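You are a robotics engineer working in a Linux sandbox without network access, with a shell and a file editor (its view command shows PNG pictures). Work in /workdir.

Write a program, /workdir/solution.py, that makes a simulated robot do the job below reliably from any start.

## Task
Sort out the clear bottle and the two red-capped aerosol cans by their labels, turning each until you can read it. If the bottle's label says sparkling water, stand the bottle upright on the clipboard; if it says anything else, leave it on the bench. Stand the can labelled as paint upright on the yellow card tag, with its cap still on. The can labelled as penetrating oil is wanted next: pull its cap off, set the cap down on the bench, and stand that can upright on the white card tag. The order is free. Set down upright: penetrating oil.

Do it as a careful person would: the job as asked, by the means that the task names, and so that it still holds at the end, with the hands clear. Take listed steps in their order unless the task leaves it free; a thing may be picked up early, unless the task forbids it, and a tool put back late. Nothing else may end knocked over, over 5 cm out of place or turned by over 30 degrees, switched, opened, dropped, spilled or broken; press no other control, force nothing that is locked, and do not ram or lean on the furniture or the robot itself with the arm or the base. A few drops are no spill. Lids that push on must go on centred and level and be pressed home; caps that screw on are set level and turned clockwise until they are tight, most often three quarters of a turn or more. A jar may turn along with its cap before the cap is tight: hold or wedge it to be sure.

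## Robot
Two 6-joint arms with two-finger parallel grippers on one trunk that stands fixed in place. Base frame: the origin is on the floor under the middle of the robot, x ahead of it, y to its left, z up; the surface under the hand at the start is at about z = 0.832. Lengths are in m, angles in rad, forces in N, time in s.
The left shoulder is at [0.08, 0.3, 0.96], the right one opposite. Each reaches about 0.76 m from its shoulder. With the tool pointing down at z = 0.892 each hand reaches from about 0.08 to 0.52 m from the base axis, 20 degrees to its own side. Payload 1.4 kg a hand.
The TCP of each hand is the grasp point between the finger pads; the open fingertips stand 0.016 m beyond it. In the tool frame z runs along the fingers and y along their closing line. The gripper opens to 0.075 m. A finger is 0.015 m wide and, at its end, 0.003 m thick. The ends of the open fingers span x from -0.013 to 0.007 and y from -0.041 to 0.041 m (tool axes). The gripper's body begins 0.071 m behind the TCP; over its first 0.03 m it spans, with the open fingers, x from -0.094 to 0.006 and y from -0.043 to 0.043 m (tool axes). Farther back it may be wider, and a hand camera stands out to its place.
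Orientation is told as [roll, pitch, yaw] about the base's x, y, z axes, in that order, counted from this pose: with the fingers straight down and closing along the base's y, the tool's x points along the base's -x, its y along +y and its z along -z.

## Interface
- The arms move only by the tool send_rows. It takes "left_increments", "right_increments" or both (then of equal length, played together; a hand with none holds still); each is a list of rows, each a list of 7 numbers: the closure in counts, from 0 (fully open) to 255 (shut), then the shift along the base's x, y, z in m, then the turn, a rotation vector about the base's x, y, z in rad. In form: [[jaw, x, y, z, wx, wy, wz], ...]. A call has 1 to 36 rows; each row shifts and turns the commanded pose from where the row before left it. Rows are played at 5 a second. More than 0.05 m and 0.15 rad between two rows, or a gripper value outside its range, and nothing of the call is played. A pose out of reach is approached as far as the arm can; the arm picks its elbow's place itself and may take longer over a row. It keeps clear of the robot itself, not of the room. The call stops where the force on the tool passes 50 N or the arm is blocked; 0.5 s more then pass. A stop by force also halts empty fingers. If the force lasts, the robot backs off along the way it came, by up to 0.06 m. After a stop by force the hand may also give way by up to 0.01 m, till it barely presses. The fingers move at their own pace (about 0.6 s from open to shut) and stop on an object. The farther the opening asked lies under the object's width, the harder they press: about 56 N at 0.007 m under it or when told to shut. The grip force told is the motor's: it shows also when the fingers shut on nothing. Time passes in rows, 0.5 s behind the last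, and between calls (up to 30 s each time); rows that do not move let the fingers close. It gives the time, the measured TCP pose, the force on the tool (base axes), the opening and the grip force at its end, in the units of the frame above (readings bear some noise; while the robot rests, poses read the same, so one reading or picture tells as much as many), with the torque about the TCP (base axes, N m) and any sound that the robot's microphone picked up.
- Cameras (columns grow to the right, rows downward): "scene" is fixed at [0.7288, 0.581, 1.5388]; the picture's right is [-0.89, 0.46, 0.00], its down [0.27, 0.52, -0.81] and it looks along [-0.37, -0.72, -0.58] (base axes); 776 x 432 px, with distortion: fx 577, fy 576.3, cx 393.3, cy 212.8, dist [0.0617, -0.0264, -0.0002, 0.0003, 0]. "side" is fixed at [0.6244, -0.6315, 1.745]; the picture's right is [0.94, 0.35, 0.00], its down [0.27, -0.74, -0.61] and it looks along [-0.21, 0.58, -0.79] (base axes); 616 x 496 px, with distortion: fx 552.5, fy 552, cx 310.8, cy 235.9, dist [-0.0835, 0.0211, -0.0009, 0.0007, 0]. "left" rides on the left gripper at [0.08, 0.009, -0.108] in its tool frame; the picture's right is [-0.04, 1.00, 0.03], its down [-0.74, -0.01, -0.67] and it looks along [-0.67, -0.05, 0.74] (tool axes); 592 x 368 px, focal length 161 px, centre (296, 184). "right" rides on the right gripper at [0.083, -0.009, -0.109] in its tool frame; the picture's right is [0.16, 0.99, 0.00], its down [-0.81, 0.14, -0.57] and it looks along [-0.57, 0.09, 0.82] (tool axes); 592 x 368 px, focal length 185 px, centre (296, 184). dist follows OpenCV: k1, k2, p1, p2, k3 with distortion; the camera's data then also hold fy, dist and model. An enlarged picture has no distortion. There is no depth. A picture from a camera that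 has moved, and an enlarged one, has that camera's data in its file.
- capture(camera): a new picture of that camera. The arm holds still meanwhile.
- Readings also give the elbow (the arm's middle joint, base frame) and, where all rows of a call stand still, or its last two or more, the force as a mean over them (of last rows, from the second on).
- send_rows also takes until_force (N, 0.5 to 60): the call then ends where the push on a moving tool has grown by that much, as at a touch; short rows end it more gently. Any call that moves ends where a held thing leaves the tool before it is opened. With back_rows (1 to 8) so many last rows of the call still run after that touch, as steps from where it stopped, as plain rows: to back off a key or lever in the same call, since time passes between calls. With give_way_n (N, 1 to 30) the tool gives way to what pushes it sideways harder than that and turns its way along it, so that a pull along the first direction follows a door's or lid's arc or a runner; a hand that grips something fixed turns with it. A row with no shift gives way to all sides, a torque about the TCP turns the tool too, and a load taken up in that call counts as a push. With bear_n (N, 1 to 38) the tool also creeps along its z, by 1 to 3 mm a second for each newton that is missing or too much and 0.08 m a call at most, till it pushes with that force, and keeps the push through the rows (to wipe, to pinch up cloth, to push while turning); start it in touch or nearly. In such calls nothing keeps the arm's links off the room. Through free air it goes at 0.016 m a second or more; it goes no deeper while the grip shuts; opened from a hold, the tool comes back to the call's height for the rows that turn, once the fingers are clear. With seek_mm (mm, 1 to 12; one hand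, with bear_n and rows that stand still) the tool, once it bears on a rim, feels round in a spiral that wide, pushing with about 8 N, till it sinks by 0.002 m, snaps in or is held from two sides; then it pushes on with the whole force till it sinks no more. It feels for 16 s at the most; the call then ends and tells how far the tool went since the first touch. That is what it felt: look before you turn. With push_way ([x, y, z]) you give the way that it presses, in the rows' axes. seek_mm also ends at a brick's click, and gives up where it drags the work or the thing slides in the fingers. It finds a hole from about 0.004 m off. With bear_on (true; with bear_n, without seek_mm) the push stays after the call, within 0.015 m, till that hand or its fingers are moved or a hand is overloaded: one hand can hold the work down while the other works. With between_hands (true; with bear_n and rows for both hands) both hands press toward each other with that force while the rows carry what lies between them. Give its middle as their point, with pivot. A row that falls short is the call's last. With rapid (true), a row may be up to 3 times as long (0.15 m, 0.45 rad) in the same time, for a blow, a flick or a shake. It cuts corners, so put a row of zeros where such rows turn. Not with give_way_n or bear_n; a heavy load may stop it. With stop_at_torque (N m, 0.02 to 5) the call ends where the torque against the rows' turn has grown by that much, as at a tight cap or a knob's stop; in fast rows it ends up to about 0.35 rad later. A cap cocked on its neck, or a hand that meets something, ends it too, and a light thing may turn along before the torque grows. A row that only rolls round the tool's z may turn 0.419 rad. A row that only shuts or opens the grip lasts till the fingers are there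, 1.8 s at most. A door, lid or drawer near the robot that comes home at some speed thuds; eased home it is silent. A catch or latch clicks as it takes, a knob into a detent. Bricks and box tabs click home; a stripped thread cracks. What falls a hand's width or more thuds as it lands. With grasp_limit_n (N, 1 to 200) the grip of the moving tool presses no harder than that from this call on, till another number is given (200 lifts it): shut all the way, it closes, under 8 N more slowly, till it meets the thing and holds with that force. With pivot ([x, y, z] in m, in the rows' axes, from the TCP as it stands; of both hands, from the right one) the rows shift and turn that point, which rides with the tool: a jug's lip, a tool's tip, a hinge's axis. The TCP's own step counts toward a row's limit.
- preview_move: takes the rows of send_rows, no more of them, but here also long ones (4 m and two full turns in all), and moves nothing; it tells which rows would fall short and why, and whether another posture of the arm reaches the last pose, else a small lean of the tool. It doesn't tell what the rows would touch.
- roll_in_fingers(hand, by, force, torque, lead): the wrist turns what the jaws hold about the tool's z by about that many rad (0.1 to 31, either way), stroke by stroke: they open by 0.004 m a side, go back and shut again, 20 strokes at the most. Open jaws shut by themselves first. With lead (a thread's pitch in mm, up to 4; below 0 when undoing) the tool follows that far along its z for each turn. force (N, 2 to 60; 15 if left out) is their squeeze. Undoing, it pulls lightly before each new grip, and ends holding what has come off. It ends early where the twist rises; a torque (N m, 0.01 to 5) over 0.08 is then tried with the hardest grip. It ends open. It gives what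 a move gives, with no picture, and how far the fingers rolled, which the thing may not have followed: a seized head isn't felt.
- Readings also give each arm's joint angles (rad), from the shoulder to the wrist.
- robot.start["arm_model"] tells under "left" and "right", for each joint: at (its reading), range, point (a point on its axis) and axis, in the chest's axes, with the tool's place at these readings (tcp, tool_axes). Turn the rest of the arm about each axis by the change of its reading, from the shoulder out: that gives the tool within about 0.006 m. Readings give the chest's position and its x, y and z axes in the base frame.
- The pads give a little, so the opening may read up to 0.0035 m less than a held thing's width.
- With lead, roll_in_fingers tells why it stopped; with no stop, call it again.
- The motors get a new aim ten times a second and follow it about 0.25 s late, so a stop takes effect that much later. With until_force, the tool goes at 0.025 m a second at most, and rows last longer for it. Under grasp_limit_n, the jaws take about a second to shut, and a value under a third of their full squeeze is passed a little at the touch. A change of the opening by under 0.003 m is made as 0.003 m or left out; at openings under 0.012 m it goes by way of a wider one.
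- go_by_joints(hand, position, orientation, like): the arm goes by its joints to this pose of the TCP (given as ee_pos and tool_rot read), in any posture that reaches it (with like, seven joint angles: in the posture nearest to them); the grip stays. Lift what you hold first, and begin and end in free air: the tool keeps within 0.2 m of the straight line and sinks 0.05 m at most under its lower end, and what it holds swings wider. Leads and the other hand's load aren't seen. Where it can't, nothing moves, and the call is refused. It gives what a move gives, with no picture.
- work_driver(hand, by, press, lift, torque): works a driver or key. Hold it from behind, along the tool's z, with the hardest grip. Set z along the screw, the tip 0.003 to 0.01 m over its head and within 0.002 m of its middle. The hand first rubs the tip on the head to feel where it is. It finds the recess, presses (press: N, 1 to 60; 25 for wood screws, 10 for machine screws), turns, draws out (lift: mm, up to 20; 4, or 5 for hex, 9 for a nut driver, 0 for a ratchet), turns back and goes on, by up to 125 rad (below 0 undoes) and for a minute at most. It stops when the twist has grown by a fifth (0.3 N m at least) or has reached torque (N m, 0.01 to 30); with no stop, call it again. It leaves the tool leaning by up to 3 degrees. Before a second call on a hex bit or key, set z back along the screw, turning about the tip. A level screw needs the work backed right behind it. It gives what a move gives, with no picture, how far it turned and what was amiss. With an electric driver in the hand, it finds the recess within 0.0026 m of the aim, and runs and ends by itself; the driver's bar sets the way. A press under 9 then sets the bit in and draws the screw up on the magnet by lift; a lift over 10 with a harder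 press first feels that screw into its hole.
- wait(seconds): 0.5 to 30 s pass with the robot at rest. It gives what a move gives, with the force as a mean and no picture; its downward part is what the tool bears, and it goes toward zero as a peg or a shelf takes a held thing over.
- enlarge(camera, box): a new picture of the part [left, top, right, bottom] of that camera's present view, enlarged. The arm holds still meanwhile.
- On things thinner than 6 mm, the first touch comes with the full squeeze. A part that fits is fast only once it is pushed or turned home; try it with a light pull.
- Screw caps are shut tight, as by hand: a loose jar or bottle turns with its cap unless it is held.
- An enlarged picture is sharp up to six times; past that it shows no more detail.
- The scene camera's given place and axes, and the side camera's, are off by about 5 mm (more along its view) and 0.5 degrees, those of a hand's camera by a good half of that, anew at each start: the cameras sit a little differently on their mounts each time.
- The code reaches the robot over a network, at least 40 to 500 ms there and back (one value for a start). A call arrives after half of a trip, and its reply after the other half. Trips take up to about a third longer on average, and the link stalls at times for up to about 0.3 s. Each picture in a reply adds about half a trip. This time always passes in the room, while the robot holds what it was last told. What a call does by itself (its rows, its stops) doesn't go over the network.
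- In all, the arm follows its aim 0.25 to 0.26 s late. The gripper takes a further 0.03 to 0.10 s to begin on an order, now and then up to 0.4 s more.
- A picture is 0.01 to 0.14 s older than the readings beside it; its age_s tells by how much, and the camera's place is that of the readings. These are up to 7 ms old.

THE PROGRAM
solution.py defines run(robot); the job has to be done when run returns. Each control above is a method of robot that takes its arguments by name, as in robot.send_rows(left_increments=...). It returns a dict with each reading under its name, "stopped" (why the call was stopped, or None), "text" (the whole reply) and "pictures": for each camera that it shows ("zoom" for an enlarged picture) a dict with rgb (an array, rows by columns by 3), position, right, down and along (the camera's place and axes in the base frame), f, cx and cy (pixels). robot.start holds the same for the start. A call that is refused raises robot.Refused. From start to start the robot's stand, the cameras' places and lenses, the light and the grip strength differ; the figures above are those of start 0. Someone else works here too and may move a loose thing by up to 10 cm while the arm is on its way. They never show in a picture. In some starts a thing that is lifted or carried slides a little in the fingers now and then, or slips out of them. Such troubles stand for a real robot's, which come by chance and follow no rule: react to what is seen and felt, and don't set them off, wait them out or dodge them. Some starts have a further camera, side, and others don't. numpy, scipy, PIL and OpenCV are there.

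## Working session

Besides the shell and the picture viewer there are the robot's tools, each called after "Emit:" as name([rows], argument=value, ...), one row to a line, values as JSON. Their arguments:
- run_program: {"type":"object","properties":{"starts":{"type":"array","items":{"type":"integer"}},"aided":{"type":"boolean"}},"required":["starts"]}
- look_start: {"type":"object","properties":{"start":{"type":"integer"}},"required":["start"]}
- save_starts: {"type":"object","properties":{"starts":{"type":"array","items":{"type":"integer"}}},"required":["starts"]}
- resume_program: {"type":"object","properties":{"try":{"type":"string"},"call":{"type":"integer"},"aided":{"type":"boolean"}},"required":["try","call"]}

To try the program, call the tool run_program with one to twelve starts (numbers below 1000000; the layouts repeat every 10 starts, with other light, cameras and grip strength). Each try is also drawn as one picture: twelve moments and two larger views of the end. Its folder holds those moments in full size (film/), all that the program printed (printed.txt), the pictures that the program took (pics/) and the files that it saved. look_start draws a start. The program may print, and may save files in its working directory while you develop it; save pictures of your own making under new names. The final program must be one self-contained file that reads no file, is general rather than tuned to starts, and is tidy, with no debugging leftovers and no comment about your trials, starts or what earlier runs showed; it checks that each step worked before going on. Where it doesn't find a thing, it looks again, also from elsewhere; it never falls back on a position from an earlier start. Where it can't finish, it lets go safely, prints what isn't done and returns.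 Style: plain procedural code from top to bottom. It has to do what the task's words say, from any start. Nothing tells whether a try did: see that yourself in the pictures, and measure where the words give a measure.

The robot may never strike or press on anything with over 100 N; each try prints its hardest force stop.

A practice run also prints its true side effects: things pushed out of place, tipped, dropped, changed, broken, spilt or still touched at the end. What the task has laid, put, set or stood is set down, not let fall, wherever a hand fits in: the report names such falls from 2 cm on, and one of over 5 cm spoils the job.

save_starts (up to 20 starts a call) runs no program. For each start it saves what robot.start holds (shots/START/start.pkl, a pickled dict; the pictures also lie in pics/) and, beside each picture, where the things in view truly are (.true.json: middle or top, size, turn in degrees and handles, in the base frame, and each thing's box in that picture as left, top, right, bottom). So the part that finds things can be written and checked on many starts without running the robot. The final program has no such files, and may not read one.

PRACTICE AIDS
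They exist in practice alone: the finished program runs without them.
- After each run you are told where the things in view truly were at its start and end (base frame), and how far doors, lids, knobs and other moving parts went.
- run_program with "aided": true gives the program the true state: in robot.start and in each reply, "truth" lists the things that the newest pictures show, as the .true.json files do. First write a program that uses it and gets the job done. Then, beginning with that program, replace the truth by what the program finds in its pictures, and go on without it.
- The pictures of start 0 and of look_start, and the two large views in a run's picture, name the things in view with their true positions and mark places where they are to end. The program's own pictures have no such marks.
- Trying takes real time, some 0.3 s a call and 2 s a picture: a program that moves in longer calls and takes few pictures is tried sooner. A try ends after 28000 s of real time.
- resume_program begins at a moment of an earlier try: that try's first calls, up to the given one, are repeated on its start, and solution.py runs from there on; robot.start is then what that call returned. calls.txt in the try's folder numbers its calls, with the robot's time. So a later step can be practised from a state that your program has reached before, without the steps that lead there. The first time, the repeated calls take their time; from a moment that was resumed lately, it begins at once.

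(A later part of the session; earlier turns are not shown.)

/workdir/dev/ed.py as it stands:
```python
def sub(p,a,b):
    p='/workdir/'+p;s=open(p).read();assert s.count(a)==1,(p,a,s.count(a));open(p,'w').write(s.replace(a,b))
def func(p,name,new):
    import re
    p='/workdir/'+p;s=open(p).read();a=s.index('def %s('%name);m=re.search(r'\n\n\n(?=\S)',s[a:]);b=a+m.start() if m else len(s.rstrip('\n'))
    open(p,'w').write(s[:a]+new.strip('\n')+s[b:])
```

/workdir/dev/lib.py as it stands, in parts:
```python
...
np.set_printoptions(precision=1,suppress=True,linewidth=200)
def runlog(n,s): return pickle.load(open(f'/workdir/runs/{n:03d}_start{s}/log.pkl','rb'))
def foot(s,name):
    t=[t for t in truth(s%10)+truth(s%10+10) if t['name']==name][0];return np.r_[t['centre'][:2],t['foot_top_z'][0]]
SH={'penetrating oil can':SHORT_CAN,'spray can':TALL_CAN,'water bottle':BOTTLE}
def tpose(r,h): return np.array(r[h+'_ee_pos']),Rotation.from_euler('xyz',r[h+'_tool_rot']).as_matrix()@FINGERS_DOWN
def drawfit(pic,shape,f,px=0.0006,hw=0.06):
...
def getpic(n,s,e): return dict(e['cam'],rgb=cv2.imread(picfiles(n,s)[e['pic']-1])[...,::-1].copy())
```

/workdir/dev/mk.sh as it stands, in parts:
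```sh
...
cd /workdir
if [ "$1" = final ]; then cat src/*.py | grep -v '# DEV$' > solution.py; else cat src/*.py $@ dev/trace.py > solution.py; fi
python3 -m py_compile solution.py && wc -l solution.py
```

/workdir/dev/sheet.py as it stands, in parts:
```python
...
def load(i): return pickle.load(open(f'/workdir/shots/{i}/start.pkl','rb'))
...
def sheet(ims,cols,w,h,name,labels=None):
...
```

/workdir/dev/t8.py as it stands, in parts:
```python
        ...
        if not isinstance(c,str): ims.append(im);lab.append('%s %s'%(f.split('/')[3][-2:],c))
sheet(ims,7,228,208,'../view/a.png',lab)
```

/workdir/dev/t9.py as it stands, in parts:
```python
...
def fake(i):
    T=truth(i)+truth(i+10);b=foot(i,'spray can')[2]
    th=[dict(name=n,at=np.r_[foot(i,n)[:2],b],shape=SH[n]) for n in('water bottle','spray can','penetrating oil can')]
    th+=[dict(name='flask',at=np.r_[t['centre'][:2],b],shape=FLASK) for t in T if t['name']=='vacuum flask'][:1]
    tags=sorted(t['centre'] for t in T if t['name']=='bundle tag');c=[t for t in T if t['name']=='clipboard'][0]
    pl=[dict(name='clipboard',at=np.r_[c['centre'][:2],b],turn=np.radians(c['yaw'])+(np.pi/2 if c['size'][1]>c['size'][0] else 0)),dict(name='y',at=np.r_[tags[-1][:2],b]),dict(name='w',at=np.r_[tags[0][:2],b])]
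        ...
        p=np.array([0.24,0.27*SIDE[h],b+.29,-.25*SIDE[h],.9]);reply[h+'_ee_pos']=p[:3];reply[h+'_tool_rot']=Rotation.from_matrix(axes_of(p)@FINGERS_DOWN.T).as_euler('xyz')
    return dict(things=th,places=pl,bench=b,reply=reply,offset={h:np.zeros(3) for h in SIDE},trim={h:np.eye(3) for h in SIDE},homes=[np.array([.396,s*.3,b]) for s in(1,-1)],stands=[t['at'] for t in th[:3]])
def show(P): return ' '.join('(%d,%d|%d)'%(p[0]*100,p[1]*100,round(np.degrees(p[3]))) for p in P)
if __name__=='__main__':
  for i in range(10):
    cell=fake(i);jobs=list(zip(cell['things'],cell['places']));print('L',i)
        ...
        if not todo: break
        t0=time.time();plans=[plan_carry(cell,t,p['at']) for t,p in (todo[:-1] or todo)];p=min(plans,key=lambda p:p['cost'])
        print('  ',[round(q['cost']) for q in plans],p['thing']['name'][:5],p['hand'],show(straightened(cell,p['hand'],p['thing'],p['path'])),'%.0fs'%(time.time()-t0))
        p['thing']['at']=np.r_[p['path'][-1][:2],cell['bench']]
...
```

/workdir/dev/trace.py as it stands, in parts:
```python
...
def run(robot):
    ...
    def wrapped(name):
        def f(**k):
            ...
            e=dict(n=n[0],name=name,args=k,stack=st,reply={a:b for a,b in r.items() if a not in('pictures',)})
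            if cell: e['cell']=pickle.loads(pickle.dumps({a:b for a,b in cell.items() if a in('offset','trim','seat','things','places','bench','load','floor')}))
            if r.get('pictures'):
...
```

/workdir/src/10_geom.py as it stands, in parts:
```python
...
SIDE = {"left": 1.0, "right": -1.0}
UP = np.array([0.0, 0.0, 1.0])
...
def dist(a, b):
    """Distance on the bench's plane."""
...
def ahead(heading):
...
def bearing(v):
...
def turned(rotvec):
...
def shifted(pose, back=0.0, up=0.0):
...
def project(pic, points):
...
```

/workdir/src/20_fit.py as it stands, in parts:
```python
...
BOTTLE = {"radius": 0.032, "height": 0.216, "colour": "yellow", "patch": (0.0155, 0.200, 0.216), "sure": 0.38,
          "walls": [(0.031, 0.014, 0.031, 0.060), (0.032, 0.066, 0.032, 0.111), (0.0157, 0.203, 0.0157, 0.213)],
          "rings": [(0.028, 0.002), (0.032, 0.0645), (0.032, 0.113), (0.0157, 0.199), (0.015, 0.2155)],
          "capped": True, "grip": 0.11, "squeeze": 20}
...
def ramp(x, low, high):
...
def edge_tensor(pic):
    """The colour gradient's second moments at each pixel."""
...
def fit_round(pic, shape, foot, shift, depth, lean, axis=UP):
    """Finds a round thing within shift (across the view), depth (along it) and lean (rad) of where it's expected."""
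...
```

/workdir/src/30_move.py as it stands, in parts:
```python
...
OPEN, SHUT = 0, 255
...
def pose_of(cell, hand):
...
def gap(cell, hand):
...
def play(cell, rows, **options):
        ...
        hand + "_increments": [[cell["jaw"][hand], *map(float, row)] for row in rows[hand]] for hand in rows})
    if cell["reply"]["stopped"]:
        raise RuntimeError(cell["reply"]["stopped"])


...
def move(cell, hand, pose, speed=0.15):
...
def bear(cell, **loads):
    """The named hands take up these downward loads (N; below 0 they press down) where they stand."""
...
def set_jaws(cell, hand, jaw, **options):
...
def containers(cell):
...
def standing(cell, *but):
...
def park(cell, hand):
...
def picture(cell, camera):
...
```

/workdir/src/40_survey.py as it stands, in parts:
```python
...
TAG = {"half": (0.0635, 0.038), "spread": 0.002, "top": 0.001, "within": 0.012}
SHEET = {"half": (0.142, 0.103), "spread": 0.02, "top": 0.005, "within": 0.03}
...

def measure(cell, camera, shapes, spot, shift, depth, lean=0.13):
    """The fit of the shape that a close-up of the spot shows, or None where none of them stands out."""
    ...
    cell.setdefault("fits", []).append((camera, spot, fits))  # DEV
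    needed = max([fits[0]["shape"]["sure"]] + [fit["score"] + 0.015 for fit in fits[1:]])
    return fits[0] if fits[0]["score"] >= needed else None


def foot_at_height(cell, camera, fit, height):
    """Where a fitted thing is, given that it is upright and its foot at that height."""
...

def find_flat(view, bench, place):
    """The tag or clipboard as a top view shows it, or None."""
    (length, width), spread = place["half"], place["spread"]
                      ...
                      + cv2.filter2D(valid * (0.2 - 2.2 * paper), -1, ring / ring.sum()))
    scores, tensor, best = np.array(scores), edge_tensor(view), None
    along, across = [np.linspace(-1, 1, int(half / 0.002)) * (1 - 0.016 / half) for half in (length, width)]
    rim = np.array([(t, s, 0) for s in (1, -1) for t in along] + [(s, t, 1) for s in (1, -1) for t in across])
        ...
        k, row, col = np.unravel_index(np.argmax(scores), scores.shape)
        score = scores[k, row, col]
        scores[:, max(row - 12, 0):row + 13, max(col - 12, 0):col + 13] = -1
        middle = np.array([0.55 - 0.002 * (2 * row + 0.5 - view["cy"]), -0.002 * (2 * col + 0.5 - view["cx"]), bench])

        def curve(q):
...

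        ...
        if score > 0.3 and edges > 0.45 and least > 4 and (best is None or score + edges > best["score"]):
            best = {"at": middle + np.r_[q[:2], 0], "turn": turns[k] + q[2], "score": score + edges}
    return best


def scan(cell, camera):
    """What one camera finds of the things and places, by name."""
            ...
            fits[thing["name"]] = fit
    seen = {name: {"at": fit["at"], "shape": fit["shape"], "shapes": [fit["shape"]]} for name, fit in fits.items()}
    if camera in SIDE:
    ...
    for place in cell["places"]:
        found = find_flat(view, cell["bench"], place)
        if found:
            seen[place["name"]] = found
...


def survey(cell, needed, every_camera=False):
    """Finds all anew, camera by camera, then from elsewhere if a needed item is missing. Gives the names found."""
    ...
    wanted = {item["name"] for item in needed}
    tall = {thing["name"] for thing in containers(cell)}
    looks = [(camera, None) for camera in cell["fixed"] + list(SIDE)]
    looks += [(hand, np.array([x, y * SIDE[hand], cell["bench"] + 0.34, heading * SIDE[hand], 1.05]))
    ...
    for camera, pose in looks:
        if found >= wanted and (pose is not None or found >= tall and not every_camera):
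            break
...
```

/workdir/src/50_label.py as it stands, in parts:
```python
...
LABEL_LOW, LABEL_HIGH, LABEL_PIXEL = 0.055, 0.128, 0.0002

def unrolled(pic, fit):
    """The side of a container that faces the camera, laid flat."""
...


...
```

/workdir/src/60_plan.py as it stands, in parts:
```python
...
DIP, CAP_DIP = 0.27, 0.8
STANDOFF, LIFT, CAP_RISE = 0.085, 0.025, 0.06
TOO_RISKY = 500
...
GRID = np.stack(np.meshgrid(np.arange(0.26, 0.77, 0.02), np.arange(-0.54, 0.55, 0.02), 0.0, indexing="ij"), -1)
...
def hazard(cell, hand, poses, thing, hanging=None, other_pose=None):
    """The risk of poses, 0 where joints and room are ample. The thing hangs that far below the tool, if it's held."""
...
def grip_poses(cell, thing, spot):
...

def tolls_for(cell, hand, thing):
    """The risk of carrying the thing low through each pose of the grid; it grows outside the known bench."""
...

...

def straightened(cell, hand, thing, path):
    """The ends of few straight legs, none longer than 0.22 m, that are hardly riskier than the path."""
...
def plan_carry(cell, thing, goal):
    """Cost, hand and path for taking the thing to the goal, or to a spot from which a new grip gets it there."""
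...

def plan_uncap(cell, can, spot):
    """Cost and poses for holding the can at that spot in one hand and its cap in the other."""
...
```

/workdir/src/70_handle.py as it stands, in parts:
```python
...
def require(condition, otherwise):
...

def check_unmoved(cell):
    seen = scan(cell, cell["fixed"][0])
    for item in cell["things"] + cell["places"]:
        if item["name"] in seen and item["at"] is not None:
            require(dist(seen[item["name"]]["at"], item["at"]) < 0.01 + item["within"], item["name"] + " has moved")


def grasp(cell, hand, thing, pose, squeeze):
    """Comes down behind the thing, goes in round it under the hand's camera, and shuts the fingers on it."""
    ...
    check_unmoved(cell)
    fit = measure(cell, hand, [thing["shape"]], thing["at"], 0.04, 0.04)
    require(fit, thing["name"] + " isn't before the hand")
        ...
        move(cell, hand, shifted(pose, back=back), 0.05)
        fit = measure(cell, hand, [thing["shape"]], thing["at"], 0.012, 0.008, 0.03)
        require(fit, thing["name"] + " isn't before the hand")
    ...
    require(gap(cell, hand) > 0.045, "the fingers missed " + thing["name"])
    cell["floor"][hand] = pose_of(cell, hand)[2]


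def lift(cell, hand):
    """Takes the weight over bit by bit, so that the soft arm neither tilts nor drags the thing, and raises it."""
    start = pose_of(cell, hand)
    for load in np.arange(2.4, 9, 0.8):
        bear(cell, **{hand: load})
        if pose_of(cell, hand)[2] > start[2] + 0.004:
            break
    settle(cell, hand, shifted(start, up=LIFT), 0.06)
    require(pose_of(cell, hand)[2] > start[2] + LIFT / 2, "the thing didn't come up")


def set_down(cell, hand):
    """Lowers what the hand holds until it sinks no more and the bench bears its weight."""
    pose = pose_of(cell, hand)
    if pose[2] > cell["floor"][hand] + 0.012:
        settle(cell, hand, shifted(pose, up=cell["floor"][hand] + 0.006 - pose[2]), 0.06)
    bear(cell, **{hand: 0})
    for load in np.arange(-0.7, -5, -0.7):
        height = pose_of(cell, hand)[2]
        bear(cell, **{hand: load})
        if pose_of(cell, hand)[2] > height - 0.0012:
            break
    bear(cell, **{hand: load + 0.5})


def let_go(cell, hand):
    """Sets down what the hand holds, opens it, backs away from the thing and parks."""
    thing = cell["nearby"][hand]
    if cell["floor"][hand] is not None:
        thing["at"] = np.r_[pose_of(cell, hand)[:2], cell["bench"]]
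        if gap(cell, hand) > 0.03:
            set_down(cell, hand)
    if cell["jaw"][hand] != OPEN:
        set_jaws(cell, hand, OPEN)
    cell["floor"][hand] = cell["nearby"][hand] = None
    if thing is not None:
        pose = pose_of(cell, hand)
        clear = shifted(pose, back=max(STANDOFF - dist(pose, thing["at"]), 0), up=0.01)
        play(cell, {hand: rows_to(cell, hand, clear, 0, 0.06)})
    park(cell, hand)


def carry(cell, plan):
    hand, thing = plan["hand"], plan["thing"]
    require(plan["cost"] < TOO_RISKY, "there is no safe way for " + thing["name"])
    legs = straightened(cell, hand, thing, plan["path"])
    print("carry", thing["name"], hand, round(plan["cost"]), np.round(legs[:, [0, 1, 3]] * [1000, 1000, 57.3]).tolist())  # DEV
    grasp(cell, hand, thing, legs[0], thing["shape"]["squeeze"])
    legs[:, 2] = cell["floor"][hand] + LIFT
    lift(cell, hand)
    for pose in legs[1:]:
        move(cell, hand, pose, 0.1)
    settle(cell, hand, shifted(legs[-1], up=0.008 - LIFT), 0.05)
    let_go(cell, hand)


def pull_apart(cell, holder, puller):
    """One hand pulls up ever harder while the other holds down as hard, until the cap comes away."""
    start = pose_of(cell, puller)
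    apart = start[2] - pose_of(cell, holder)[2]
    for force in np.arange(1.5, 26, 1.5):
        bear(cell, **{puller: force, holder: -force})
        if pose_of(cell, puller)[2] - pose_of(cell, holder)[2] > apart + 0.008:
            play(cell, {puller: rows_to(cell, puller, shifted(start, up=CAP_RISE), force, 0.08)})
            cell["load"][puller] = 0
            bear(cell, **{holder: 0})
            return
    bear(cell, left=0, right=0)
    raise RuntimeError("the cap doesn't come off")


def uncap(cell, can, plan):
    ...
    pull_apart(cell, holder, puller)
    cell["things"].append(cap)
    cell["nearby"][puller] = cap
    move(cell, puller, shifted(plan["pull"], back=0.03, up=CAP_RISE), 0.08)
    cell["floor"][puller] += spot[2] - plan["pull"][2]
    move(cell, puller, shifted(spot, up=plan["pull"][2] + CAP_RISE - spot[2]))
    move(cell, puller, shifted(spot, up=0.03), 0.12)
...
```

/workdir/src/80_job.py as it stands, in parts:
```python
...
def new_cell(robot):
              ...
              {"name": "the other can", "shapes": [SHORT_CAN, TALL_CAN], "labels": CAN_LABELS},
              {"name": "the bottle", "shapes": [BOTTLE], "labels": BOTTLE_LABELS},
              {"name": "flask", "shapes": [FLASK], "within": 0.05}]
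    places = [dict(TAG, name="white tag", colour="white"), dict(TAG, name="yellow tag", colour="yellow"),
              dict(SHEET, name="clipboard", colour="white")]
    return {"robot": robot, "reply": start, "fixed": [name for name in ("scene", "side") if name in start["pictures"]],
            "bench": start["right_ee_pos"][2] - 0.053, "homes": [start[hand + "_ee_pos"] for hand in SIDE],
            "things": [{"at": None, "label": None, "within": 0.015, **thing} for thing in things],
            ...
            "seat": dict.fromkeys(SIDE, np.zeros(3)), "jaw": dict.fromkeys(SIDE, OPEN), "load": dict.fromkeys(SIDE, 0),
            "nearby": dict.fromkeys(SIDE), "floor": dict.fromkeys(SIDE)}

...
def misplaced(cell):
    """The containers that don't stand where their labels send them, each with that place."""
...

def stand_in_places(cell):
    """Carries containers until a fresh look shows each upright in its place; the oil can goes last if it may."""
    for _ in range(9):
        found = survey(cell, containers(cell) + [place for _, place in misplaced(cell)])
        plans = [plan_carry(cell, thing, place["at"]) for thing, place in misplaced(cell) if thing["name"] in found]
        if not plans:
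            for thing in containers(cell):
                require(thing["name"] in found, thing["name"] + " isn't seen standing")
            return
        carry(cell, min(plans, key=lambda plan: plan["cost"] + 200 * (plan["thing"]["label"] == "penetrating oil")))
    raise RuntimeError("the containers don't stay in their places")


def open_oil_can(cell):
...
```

View /workdir/view/a.png

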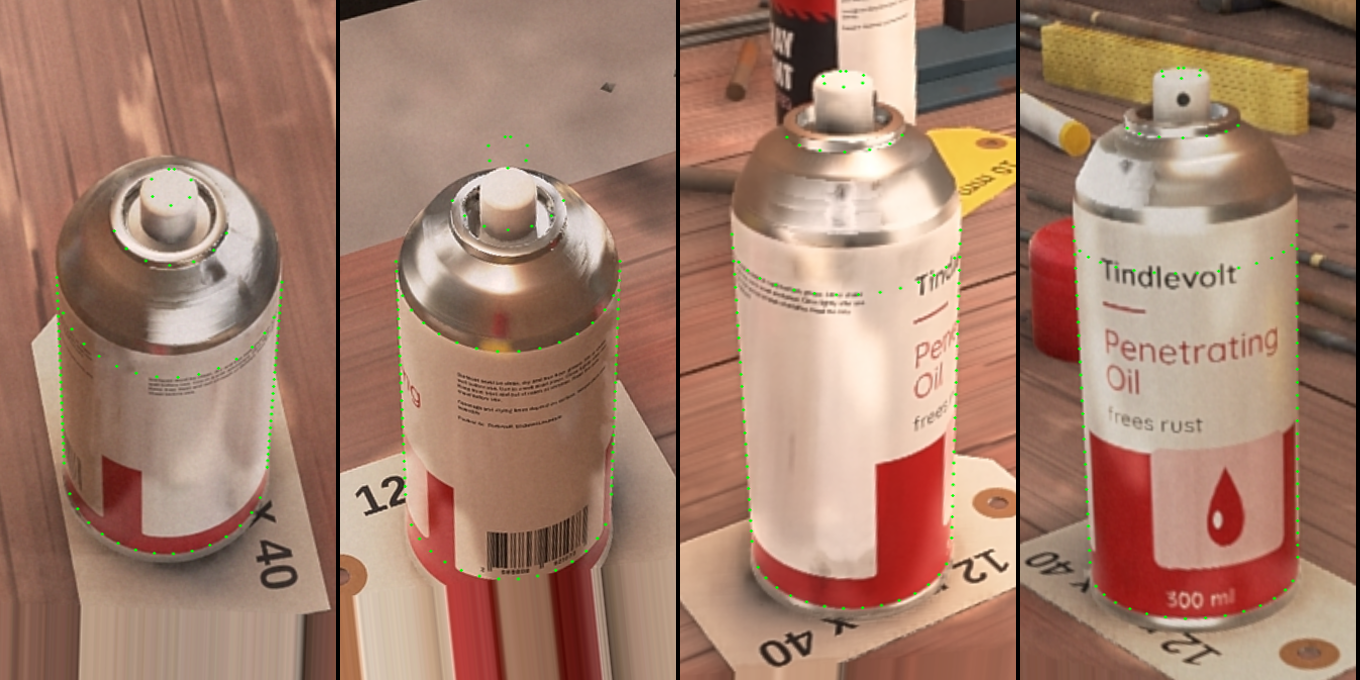

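```bash
cd /workdir/dev; rm ../view/a.png; python3 - <<'E'
from ed import *
sub('dev/lib.py',"def runlog(n,s): return pickle.load(open(f'/workdir/runs/{n:03d}_start{s}/log.pkl','rb'))","""def runlog(n,s):
    L=pickle.load(open(f'/workdir/runs/{n:03d}_start{s}/log.pkl','rb'));last={}
    for e in L: last=e['reply']={**last,'heard':None,'stopped':None,**e['reply']}
    return L""")
from lib import *
ims=[];lab=[]
for n,s in((8,51),(8,54)):
    L=runlog(n,s);k=0
    for e in L:
        if e['name']=='enlarge' and e['stack'][2]=='grasp':
            h=e['args']['camera'];cell=dict(e['cell'],reply=e['reply']);p=pose_of(cell,h);th=min(standing(cell),key=lambda t:dist(t['at'],p))
            if th['name']=='the bottle' and k<(1 if s==51 else 7):
                k+=1;pic=getpic(n,s,e);first=dist(th['at'],p)>.07
                f=fit_round(pic,BOTTLE,th['at'],*((.04,.04,.13) if first else (.012,.008,.03)));ims.append(drawfit(pic,BOTTLE,f));lab.append('%d %d %.2f'%(s,e['n'],f['score']))
sheet(ims,8,200,467,'../view/a.png',lab)
E
```

```text
(no output)
```

View /workdir/view/a.png

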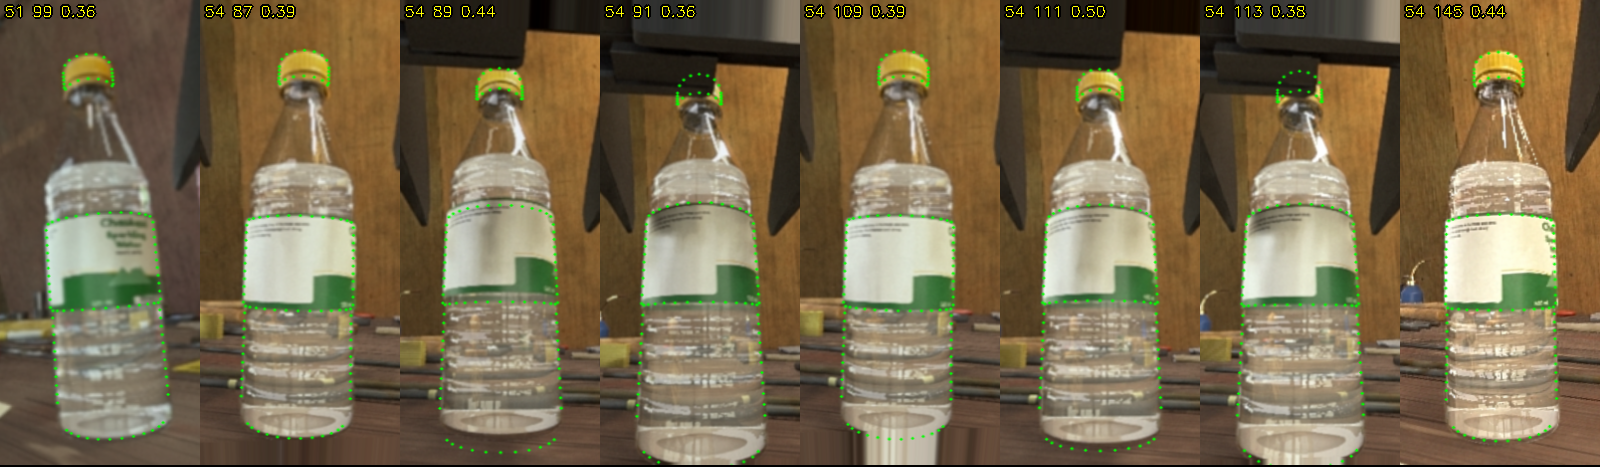

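```bash
cd /workdir/dev; python3 - <<'E'
from ed import *
import re
# survey
sub('src/40_survey.py','def measure(cell, camera, shapes, spot, shift, depth, lean=0.13):','def measure(cell, camera, shapes, spot, shift, depth, lean=0.13, strictness=1.0):')
sub('src/40_survey.py','needed = max([fits[0]["shape"]["sure"]]','needed = max([strictness * fits[0]["shape"]["sure"]]')
sub('src/40_survey.py','''def find_flat(view, bench, place):
    """The tag or clipboard as a top view shows it, or None."""''','''def find_flat(view, bench, place, taken):
    """The tag or clipboard as a top view shows it, not far from where it was and off the spots taken, or None."""''')
sub('src/40_survey.py','''    scores, tensor, best = np.array(scores), edge_tensor(view), None
''','''    rows, cols = 2 * np.indices(paper.shape) + 0.5
    spots = np.stack([0.55 - 0.002 * (rows - view["cy"]), -0.002 * (cols - view["cx"]), bench + 0 * rows], -1)
    scores, tensor, best = np.array(scores), edge_tensor(view), None
    for at in taken:
        scores[:, dist(spots, at) < 0.16] = -1
    if place["at"] is not None:
        scores[:, dist(spots, place["at"]) > 0.16] = -1
''')
sub('src/40_survey.py','''        score = scores[k, row, col]
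''','''        score, middle = scores[k, row, col], spots[row, col]
''')
sub('src/40_survey.py','''        middle = np.array([0.55 - 0.002 * (2 * row + 0.5 - view["cy"]), -0.002 * (2 * col + 0.5 - view["cx"]), bench])
''','')
sub('src/40_survey.py','''        found = find_flat(view, cell["bench"], place)
''','''        alike = [seen.get(other["name"], other)["at"] for other in cell["places"]
                 if other is not place and other["colour"] == place["colour"]]
        found = find_flat(view, cell["bench"], place, [at for at in alike if at is not None])
''')
sub('src/40_survey.py','''    tall = {thing["name"] for thing in containers(cell)}
''','''    of_the_job = {item["name"] for item in containers(cell) + cell["places"]}
''')
sub('src/40_survey.py','found >= tall and','found >= of_the_job and')
sub('src/80_job.py','''    places = [dict(TAG, name="white tag", colour="white"), dict(TAG, name="yellow tag", colour="yellow"),
              dict(SHEET, name="clipboard", colour="white")]''','''    places = [dict(SHEET, name="clipboard", colour="white"), dict(TAG, name="white tag", colour="white"),
              dict(TAG, name="yellow tag", colour="yellow")]''')
sub('src/80_job.py','"floor": dict.fromkeys(SIDE)','"grip": dict.fromkeys(SIDE)')
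sub('src/80_job.py','''"bench": start["right_ee_pos"][2] - 0.053, "homes": [start[hand + "_ee_pos"] for hand in SIDE],''','''"bench": start["right_ee_pos"][2] - 0.053,''')
sub('dev/trace.py',"'load','floor')}))","'load')}));e['cell']['floor']={h:g and g['floor'] for h,g in cell['grip'].items()}")
# label
func('src/50_label.py','unrolled','''
def unrolled(pic, fit, low=LABEL_LOW, high=LABEL_HIGH, pixel=LABEL_PIXEL):
    """The side of a container that faces the camera, laid flat."""
    rot, radius = turned(np.cross(UP, fit["axis"])), fit["shape"]["radius"]
    angle = bearing((pic["position"] - fit["foot"]) @ rot) + np.arange(-1.25, 1.25, pixel / radius)
    points = radius * ahead(angle) + np.arange(high, low, -pixel)[:, None, None] * UP
    return cv2.remap(pic["rgb"], np.float32(project(pic, fit["foot"] + points @ rot.T)), None, cv2.INTER_CUBIC,
                     borderMode=cv2.BORDER_REPLICATE)
''')
# move
sub('src/30_move.py','''    if cell["reply"]["stopped"]:
''','''    if cell["reply"]["stopped"]:
        cell["load"].update(dict.fromkeys(rows, 0))
''')
# plan
sub('src/60_plan.py','STANDOFF, LIFT, CAP_RISE = 0.085, 0.025, 0.06','STANDOFF, LIFT, CAP_RISE = 0.085, 0.028, 0.05')
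func('src/60_plan.py','tolls_for','''
def outside_bench(cell, spots):
    """How far the spots lie outside the part of the bench that is known from what's on it and the hands' start."""
    known = [item["at"] for item in cell["things"] + cell["places"] if item["at"] is not None] + cell["stands"]
    known += [np.add(cell["robot"].start[hand + "_ee_pos"], [0.03, 0, 0]) for hand in SIDE]
    hull = cv2.convexHull(np.float32(known)[:, :2].copy())
    return -np.apply_along_axis(lambda spot: cv2.pointPolygonTest(hull, spot[:2], True), -1, spots)


def tolls_for(cell, hand, thing):
    """The risk of carrying the thing low through each pose of the grid."""
    poses = shifted(grip_poses(cell, thing, GRID), up=LIFT)
    return (hazard(cell, hand, poses, thing, thing["shape"]["grip"])
            + 12 * ramp(outside_bench(cell, GRID), 0.01, 0.08) ** 2)
''')
func('src/60_plan.py','straightened','''
def legs_of(path):
    """The ends of short legs along the smoothed path."""
    smooth = ndimage.gaussian_filter1d(path, 1.0, axis=0, mode="nearest")
    return [*smooth[-3:0:-2][::-1], path[-1]]
''')
sub('src/60_plan.py','''def plan_uncap(''','''def plan_order(cell, jobs):
    """The first carry of the least risky order of these jobs, with that order's cost as its total."""
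    plans = []
    for thing, place in jobs:
        plan, rest = plan_carry(cell, thing, place["at"]), [job for job in jobs if job[0] is not thing]
        at, thing["at"] = thing["at"], place["at"]
        plans.append(dict(plan, total=plan["cost"] + (0.9 * plan_order(cell, rest)["total"] if rest else 0)))
        thing["at"] = at
    return min(plans, key=lambda plan: plan["total"])


def plan_uncap(''')
func('src/80_job.py','stand_in_places','''
def stand_in_places(cell):
    """Carries containers until a fresh look shows each upright in its place."""
    for _ in range(12):
        found = survey(cell, containers(cell) + [place for _, place in misplaced(cell)])
        jobs = [(thing, place) for thing, place in misplaced(cell) if thing["name"] in found]
        if not jobs:
            for thing in containers(cell):
                require(thing["name"] in found, thing["name"] + " isn't seen standing")
            return
        carry(cell, plan_order(cell, jobs))
    raise RuntimeError("the containers don't stay in their places")
''')
# handle
p='src/70_handle.py'
func(p,'settle','')
func(p,'check_unmoved','''
def check_unmoved(cell):
    seen = scan(cell, cell["fixed"][0])
    for item in cell["things"] + cell["places"]:
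        now = seen.get(item["name"])
        if now and now["clear"] and item["at"] is not None:
            require(dist(now["at"], item["at"]) < 0.01 + item["within"], item["name"] + " has moved")
''')
sub('src/40_survey.py','''"turn": turns[k] + q[2], "score": score + edges}''','''"turn": turns[k] + q[2], "score": score + edges,
                    "clear": score > 0.6}''')
sub('src/40_survey.py','''    seen = {name: {"at": fit["at"], "shape": fit["shape"], "shapes": [fit["shape"]]} for name, fit in fits.items()}''','''    seen = {name: {"at": fit["at"], "shape": fit["shape"], "shapes": [fit["shape"]], "clear": fit["seen"] > 0.7}
            for name, fit in fits.items()}''')
sub(p,'thing["at"], 0.04, 0.04)','thing["at"], 0.04, 0.04, strictness=0.7)')
sub(p,'0.012, 0.008, 0.03)','0.012, 0.008, 0.03, strictness=0.6)')
sub(p,'''    cell["floor"][hand] = pose_of(cell, hand)[2]
''','''    cell["grip"][hand] = {"floor": pose_of(cell, hand)[2], "slid": 0.0, "picture": None}


def look_for_slide(cell, hand):
    """How far the held container has slid down in the fingers, by its look in the hand's camera then and now."""
    grip, thing = cell["grip"][hand], cell["nearby"][hand]
    fit, height = {"foot": thing["at"], "axis": UP, "shape": thing["shape"]}, thing["shape"]["grip"]
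    sheets = [unrolled(dict(grip["picture"], rgb=pic["rgb"]), fit, height - 0.11, height + 0.045, 0.0005)
              for pic in (grip["picture"], picture(cell, hand))]
    then, now = [np.tanh(cv2.Sobel(cv2.GaussianBlur(np.log(np.float32(sheet) + 20), (0, 0), 2), -1, 0, 1))
                 for sheet in sheets]
    _, likeness, _, (_, row) = cv2.minMaxLoc(cv2.matchTemplate(now[:, 15:-15], then[10:180, 25:-25],
                                                               cv2.TM_CCOEFF_NORMED))
    grip["slid"] = 0.0005 * (row - 10) if likeness > 0.3 else pose_of(cell, hand)[2] - grip["floor"]
    print("slide %.1f likeness %.2f" % (grip["slid"] * 1e3, likeness))  # DEV
    return grip["slid"]


def look_from_outside(cell, hand):
    """Corrects the hand's place by where the fixed cameras see the container that it holds."""
    grip, thing, pose = cell["grip"][hand], cell["nearby"][hand], pose_of(cell, hand)
    foot = np.r_[pose[:2], cell["bench"] + pose[2] - grip["floor"] - grip["slid"]]
    errors = [foot_at_height(cell, camera, fit, foot[2]) - foot for camera in cell["fixed"]
              if (fit := measure(cell, camera, [thing["shape"]], foot, 0.02, 0.02, strictness=0.85))]
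    print("hover", np.round(np.array(errors) * 1e3).tolist())  # DEV
    if errors:
        cell["offset"][hand] = cell["offset"][hand] + np.mean(errors, 0)
''')
func(p,'lift','''
def lift(cell, hand):
    """Takes the weight over bit by bit, so that the soft arm neither tilts nor drags the thing, and raises it."""
    start = pose_of(cell, hand)
    cell["grip"][hand]["picture"] = picture(cell, hand)
    for load in np.arange(2.4, 9, 0.7):
        bear(cell, **{hand: load})
        if pose_of(cell, hand)[2] > start[2] + 0.003:
            break
    for _ in range(3):
        move(cell, hand, shifted(start, up=LIFT), 0.06)
        if pose_of(cell, hand)[2] > start[2] + LIFT / 2:
            return
    raise RuntimeError(cell["nearby"][hand]["name"] + " didn't come up")
''')
func(p,'set_down','''
def set_down(cell, hand):
    """Lowers what the hand holds until it sinks no more and the bench bears its weight."""
    grip, pose = cell["grip"][hand], pose_of(cell, hand)
    above = pose[2] - grip["floor"] - grip["slid"]
    if above > 0.01:
        move(cell, hand, shifted(pose, up=0.005 - above), 0.06)
    if cell["load"][hand]:
        bear(cell, **{hand: 0})
    for load in np.arange(-0.7, -5, -0.7):
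        height = pose_of(cell, hand)[2]
        bear(cell, **{hand: load})
        if pose_of(cell, hand)[2] > height - 0.0012:
            break
    bear(cell, **{hand: load + 1})
''')
func(p,'let_go','''
def let_go(cell, hand):
    """Sets down what the hand holds, opens it, backs away from the thing as far as there's room, and parks."""
    thing = cell["nearby"][hand]
    if cell["grip"][hand]:
        if gap(cell, hand) > 0.045:
            set_down(cell, hand)
        thing["at"] = np.r_[pose_of(cell, hand)[:2], cell["bench"]]
    if cell["jaw"][hand] != OPEN:
        set_jaws(cell, hand, OPEN)
    cell["grip"][hand], cell["nearby"][hand], cell["load"][hand] = None, None, 0
    if thing is not None:
        pose = pose_of(cell, hand)
        way = np.linspace(pose, shifted(pose, back=max(STANDOFF - dist(pose, thing["at"]), 0), up=0.02), 7)
        free = np.cumprod(hazard(cell, hand, way[1:], thing) < hazard(cell, hand, pose, thing) + TOO_RISKY / 2)
        move(cell, hand, way[free.sum()], 0.06)
    park(cell, hand)
''')
func(p,'carry','''
def carry(cell, plan):
    """Carries a container low and leg by leg. One that slides far in the fingers is set down for a new grip."""
    hand, thing, path = plan["hand"], plan["thing"], plan["path"]
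    require(plan["cost"] < TOO_RISKY, "there is no safe way for " + thing["name"])
    print("carry", thing["name"], hand, round(plan["cost"]), np.round(path[[0, len(path) // 2, -1]][:, [0, 1, 3]] * [1000, 1000, 57.3]).tolist())  # DEV
    grasp(cell, hand, thing, path[0], thing["shape"]["squeeze"])
    lift(cell, hand)
    for pose, height in [(pose, LIFT) for pose in legs_of(path)] + [(path[-1], 0.008)]:
        slid = look_for_slide(cell, hand)
        if slid > 0.012 and outside_bench(cell, pose_of(cell, hand)) < 0.045:
            break
        if height < LIFT:
            look_from_outside(cell, hand)
        move(cell, hand, shifted(pose, up=cell["grip"][hand]["floor"] + slid + height - pose[2]), 0.08)
    let_go(cell, hand)
''')
func(p,'pull_apart','''
def pull_apart(cell, holder, puller):
    """One hand pulls up ever harder while the other holds down as hard, until the cap comes away."""
    start = pose_of(cell, puller)
    apart = start[2] - pose_of(cell, holder)[2]
    for force in np.arange(1.5, 26, 1.5):
        bear(cell, **{puller: force, holder: -force})
        if pose_of(cell, puller)[2] - pose_of(cell, holder)[2] > apart + 0.007:
            cell["load"][puller] = 0
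            move(cell, puller, shifted(start, back=0.004, up=0.027), 0.08)
            return
    bear(cell, left=0, right=0)
    raise RuntimeError("the cap doesn't come off")
''')
sub(p,'''    cell["things"].append(cap)
    cell["nearby"][puller] = cap
    move(cell, puller, shifted(plan["pull"], back=0.03, up=CAP_RISE), 0.08)
    cell["floor"][puller] += spot[2] - plan["pull"][2]
''','''    move(cell, puller, shifted(plan["pull"], back=0.015, up=CAP_RISE), 0.08)
    cell["things"].append(cap)
    cell["nearby"][puller] = cap
    cell["grip"][puller]["floor"] += spot[2] - plan["pull"][2]
''')
s=open('/workdir/'+p).read();open('/workdir/'+p,'w').write(re.sub(r'\n{4,}','\n\n\n',s))
sub('dev/t9.py',"homes=[np.array([.396,s*.3,b]) for s in(1,-1)]","robot=__import__('types').SimpleNamespace(start={h+'_ee_pos':[.396,SIDE[h]*.3,b] for h in SIDE})")
sub('dev/t9.py',"plans=[plan_carry(cell,t,p['at']) for t,p in (todo[:-1] or todo)];p=min(plans,key=lambda p:p['cost'])","p=plan_order(cell,todo)")
sub('dev/t9.py',"[round(q['cost']) for q in plans]","round(p['cost']),round(p['total'])")
sub('dev/t9.py',"show(straightened(cell,p['hand'],p['thing'],p['path']))","show([p['path'][0]]+legs_of(p['path'])[::-3][::-1])")
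sub('dev/t9.py',"for i in range(10):","for i in map(int,sys.argv[1:]):")
E
python3 t9.py 0 4 & python3 t9.py 6 8 > /tmp/o; wait; cat /tmp/o; ./mk.sh
```

```text
L 0
   22 55 spray left (52,6|10) (57,0|-20) (61,-11|-50) 25s
   34 36 water right (52,17|20) (46,11|20) (36,0|21) (34,-11|46) (45,-22|50) (48,-34|10) 7s
   2 2 penet left (45,-9|-70) (43,-7|-70) (40,3|-70) 2s
   uncap 20 right (40,3|95) (40,3|-85)
L 4
   4 31 spray left (52,16|-20) (56,11|-36) (66,0|-40) 28s
   3 31 penet left (50,-5|-60) (49,0|-60) (42,11|-60) 7s
   30 30 water left (52,32|-10) (52,24|-34) (57,12|-67) (54,0|-87) (52,-11|-90) (54,-24|-50) 2s
   uncap 21 right (42,11|100) (42,11|-75)
L 6
   4 55 spray left (51,17|20) (53,14|9) (65,1|-40) 26s
   54 57 water left (48,29|20) (48,27|20) (51,17|20) 8s
   12 15 water right (51,17|20) (44,9|10) (38,-1|10) (42,-13|10) (54,-24|-30) 7s
   3 3 penet right (48,-3|40) (45,0|40) (41,12|40) 2s
   uncap 23 right (41,12|100) (41,12|-70)
L 8
   3 13 spray left (50,1|10) (56,1|10) (67,7|10) 27s
   7 11 water left (53,20|-20) (53,16|-20) (54,4|-20) (54,-7|-20) (56,-20|-40) 7s
   4 4 penet left (50,36|20) (44,30|-6) (43,18|-50) 2s
   uncap 28 right (43,18|95) (43,18|-65)
1290 solution.py
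```

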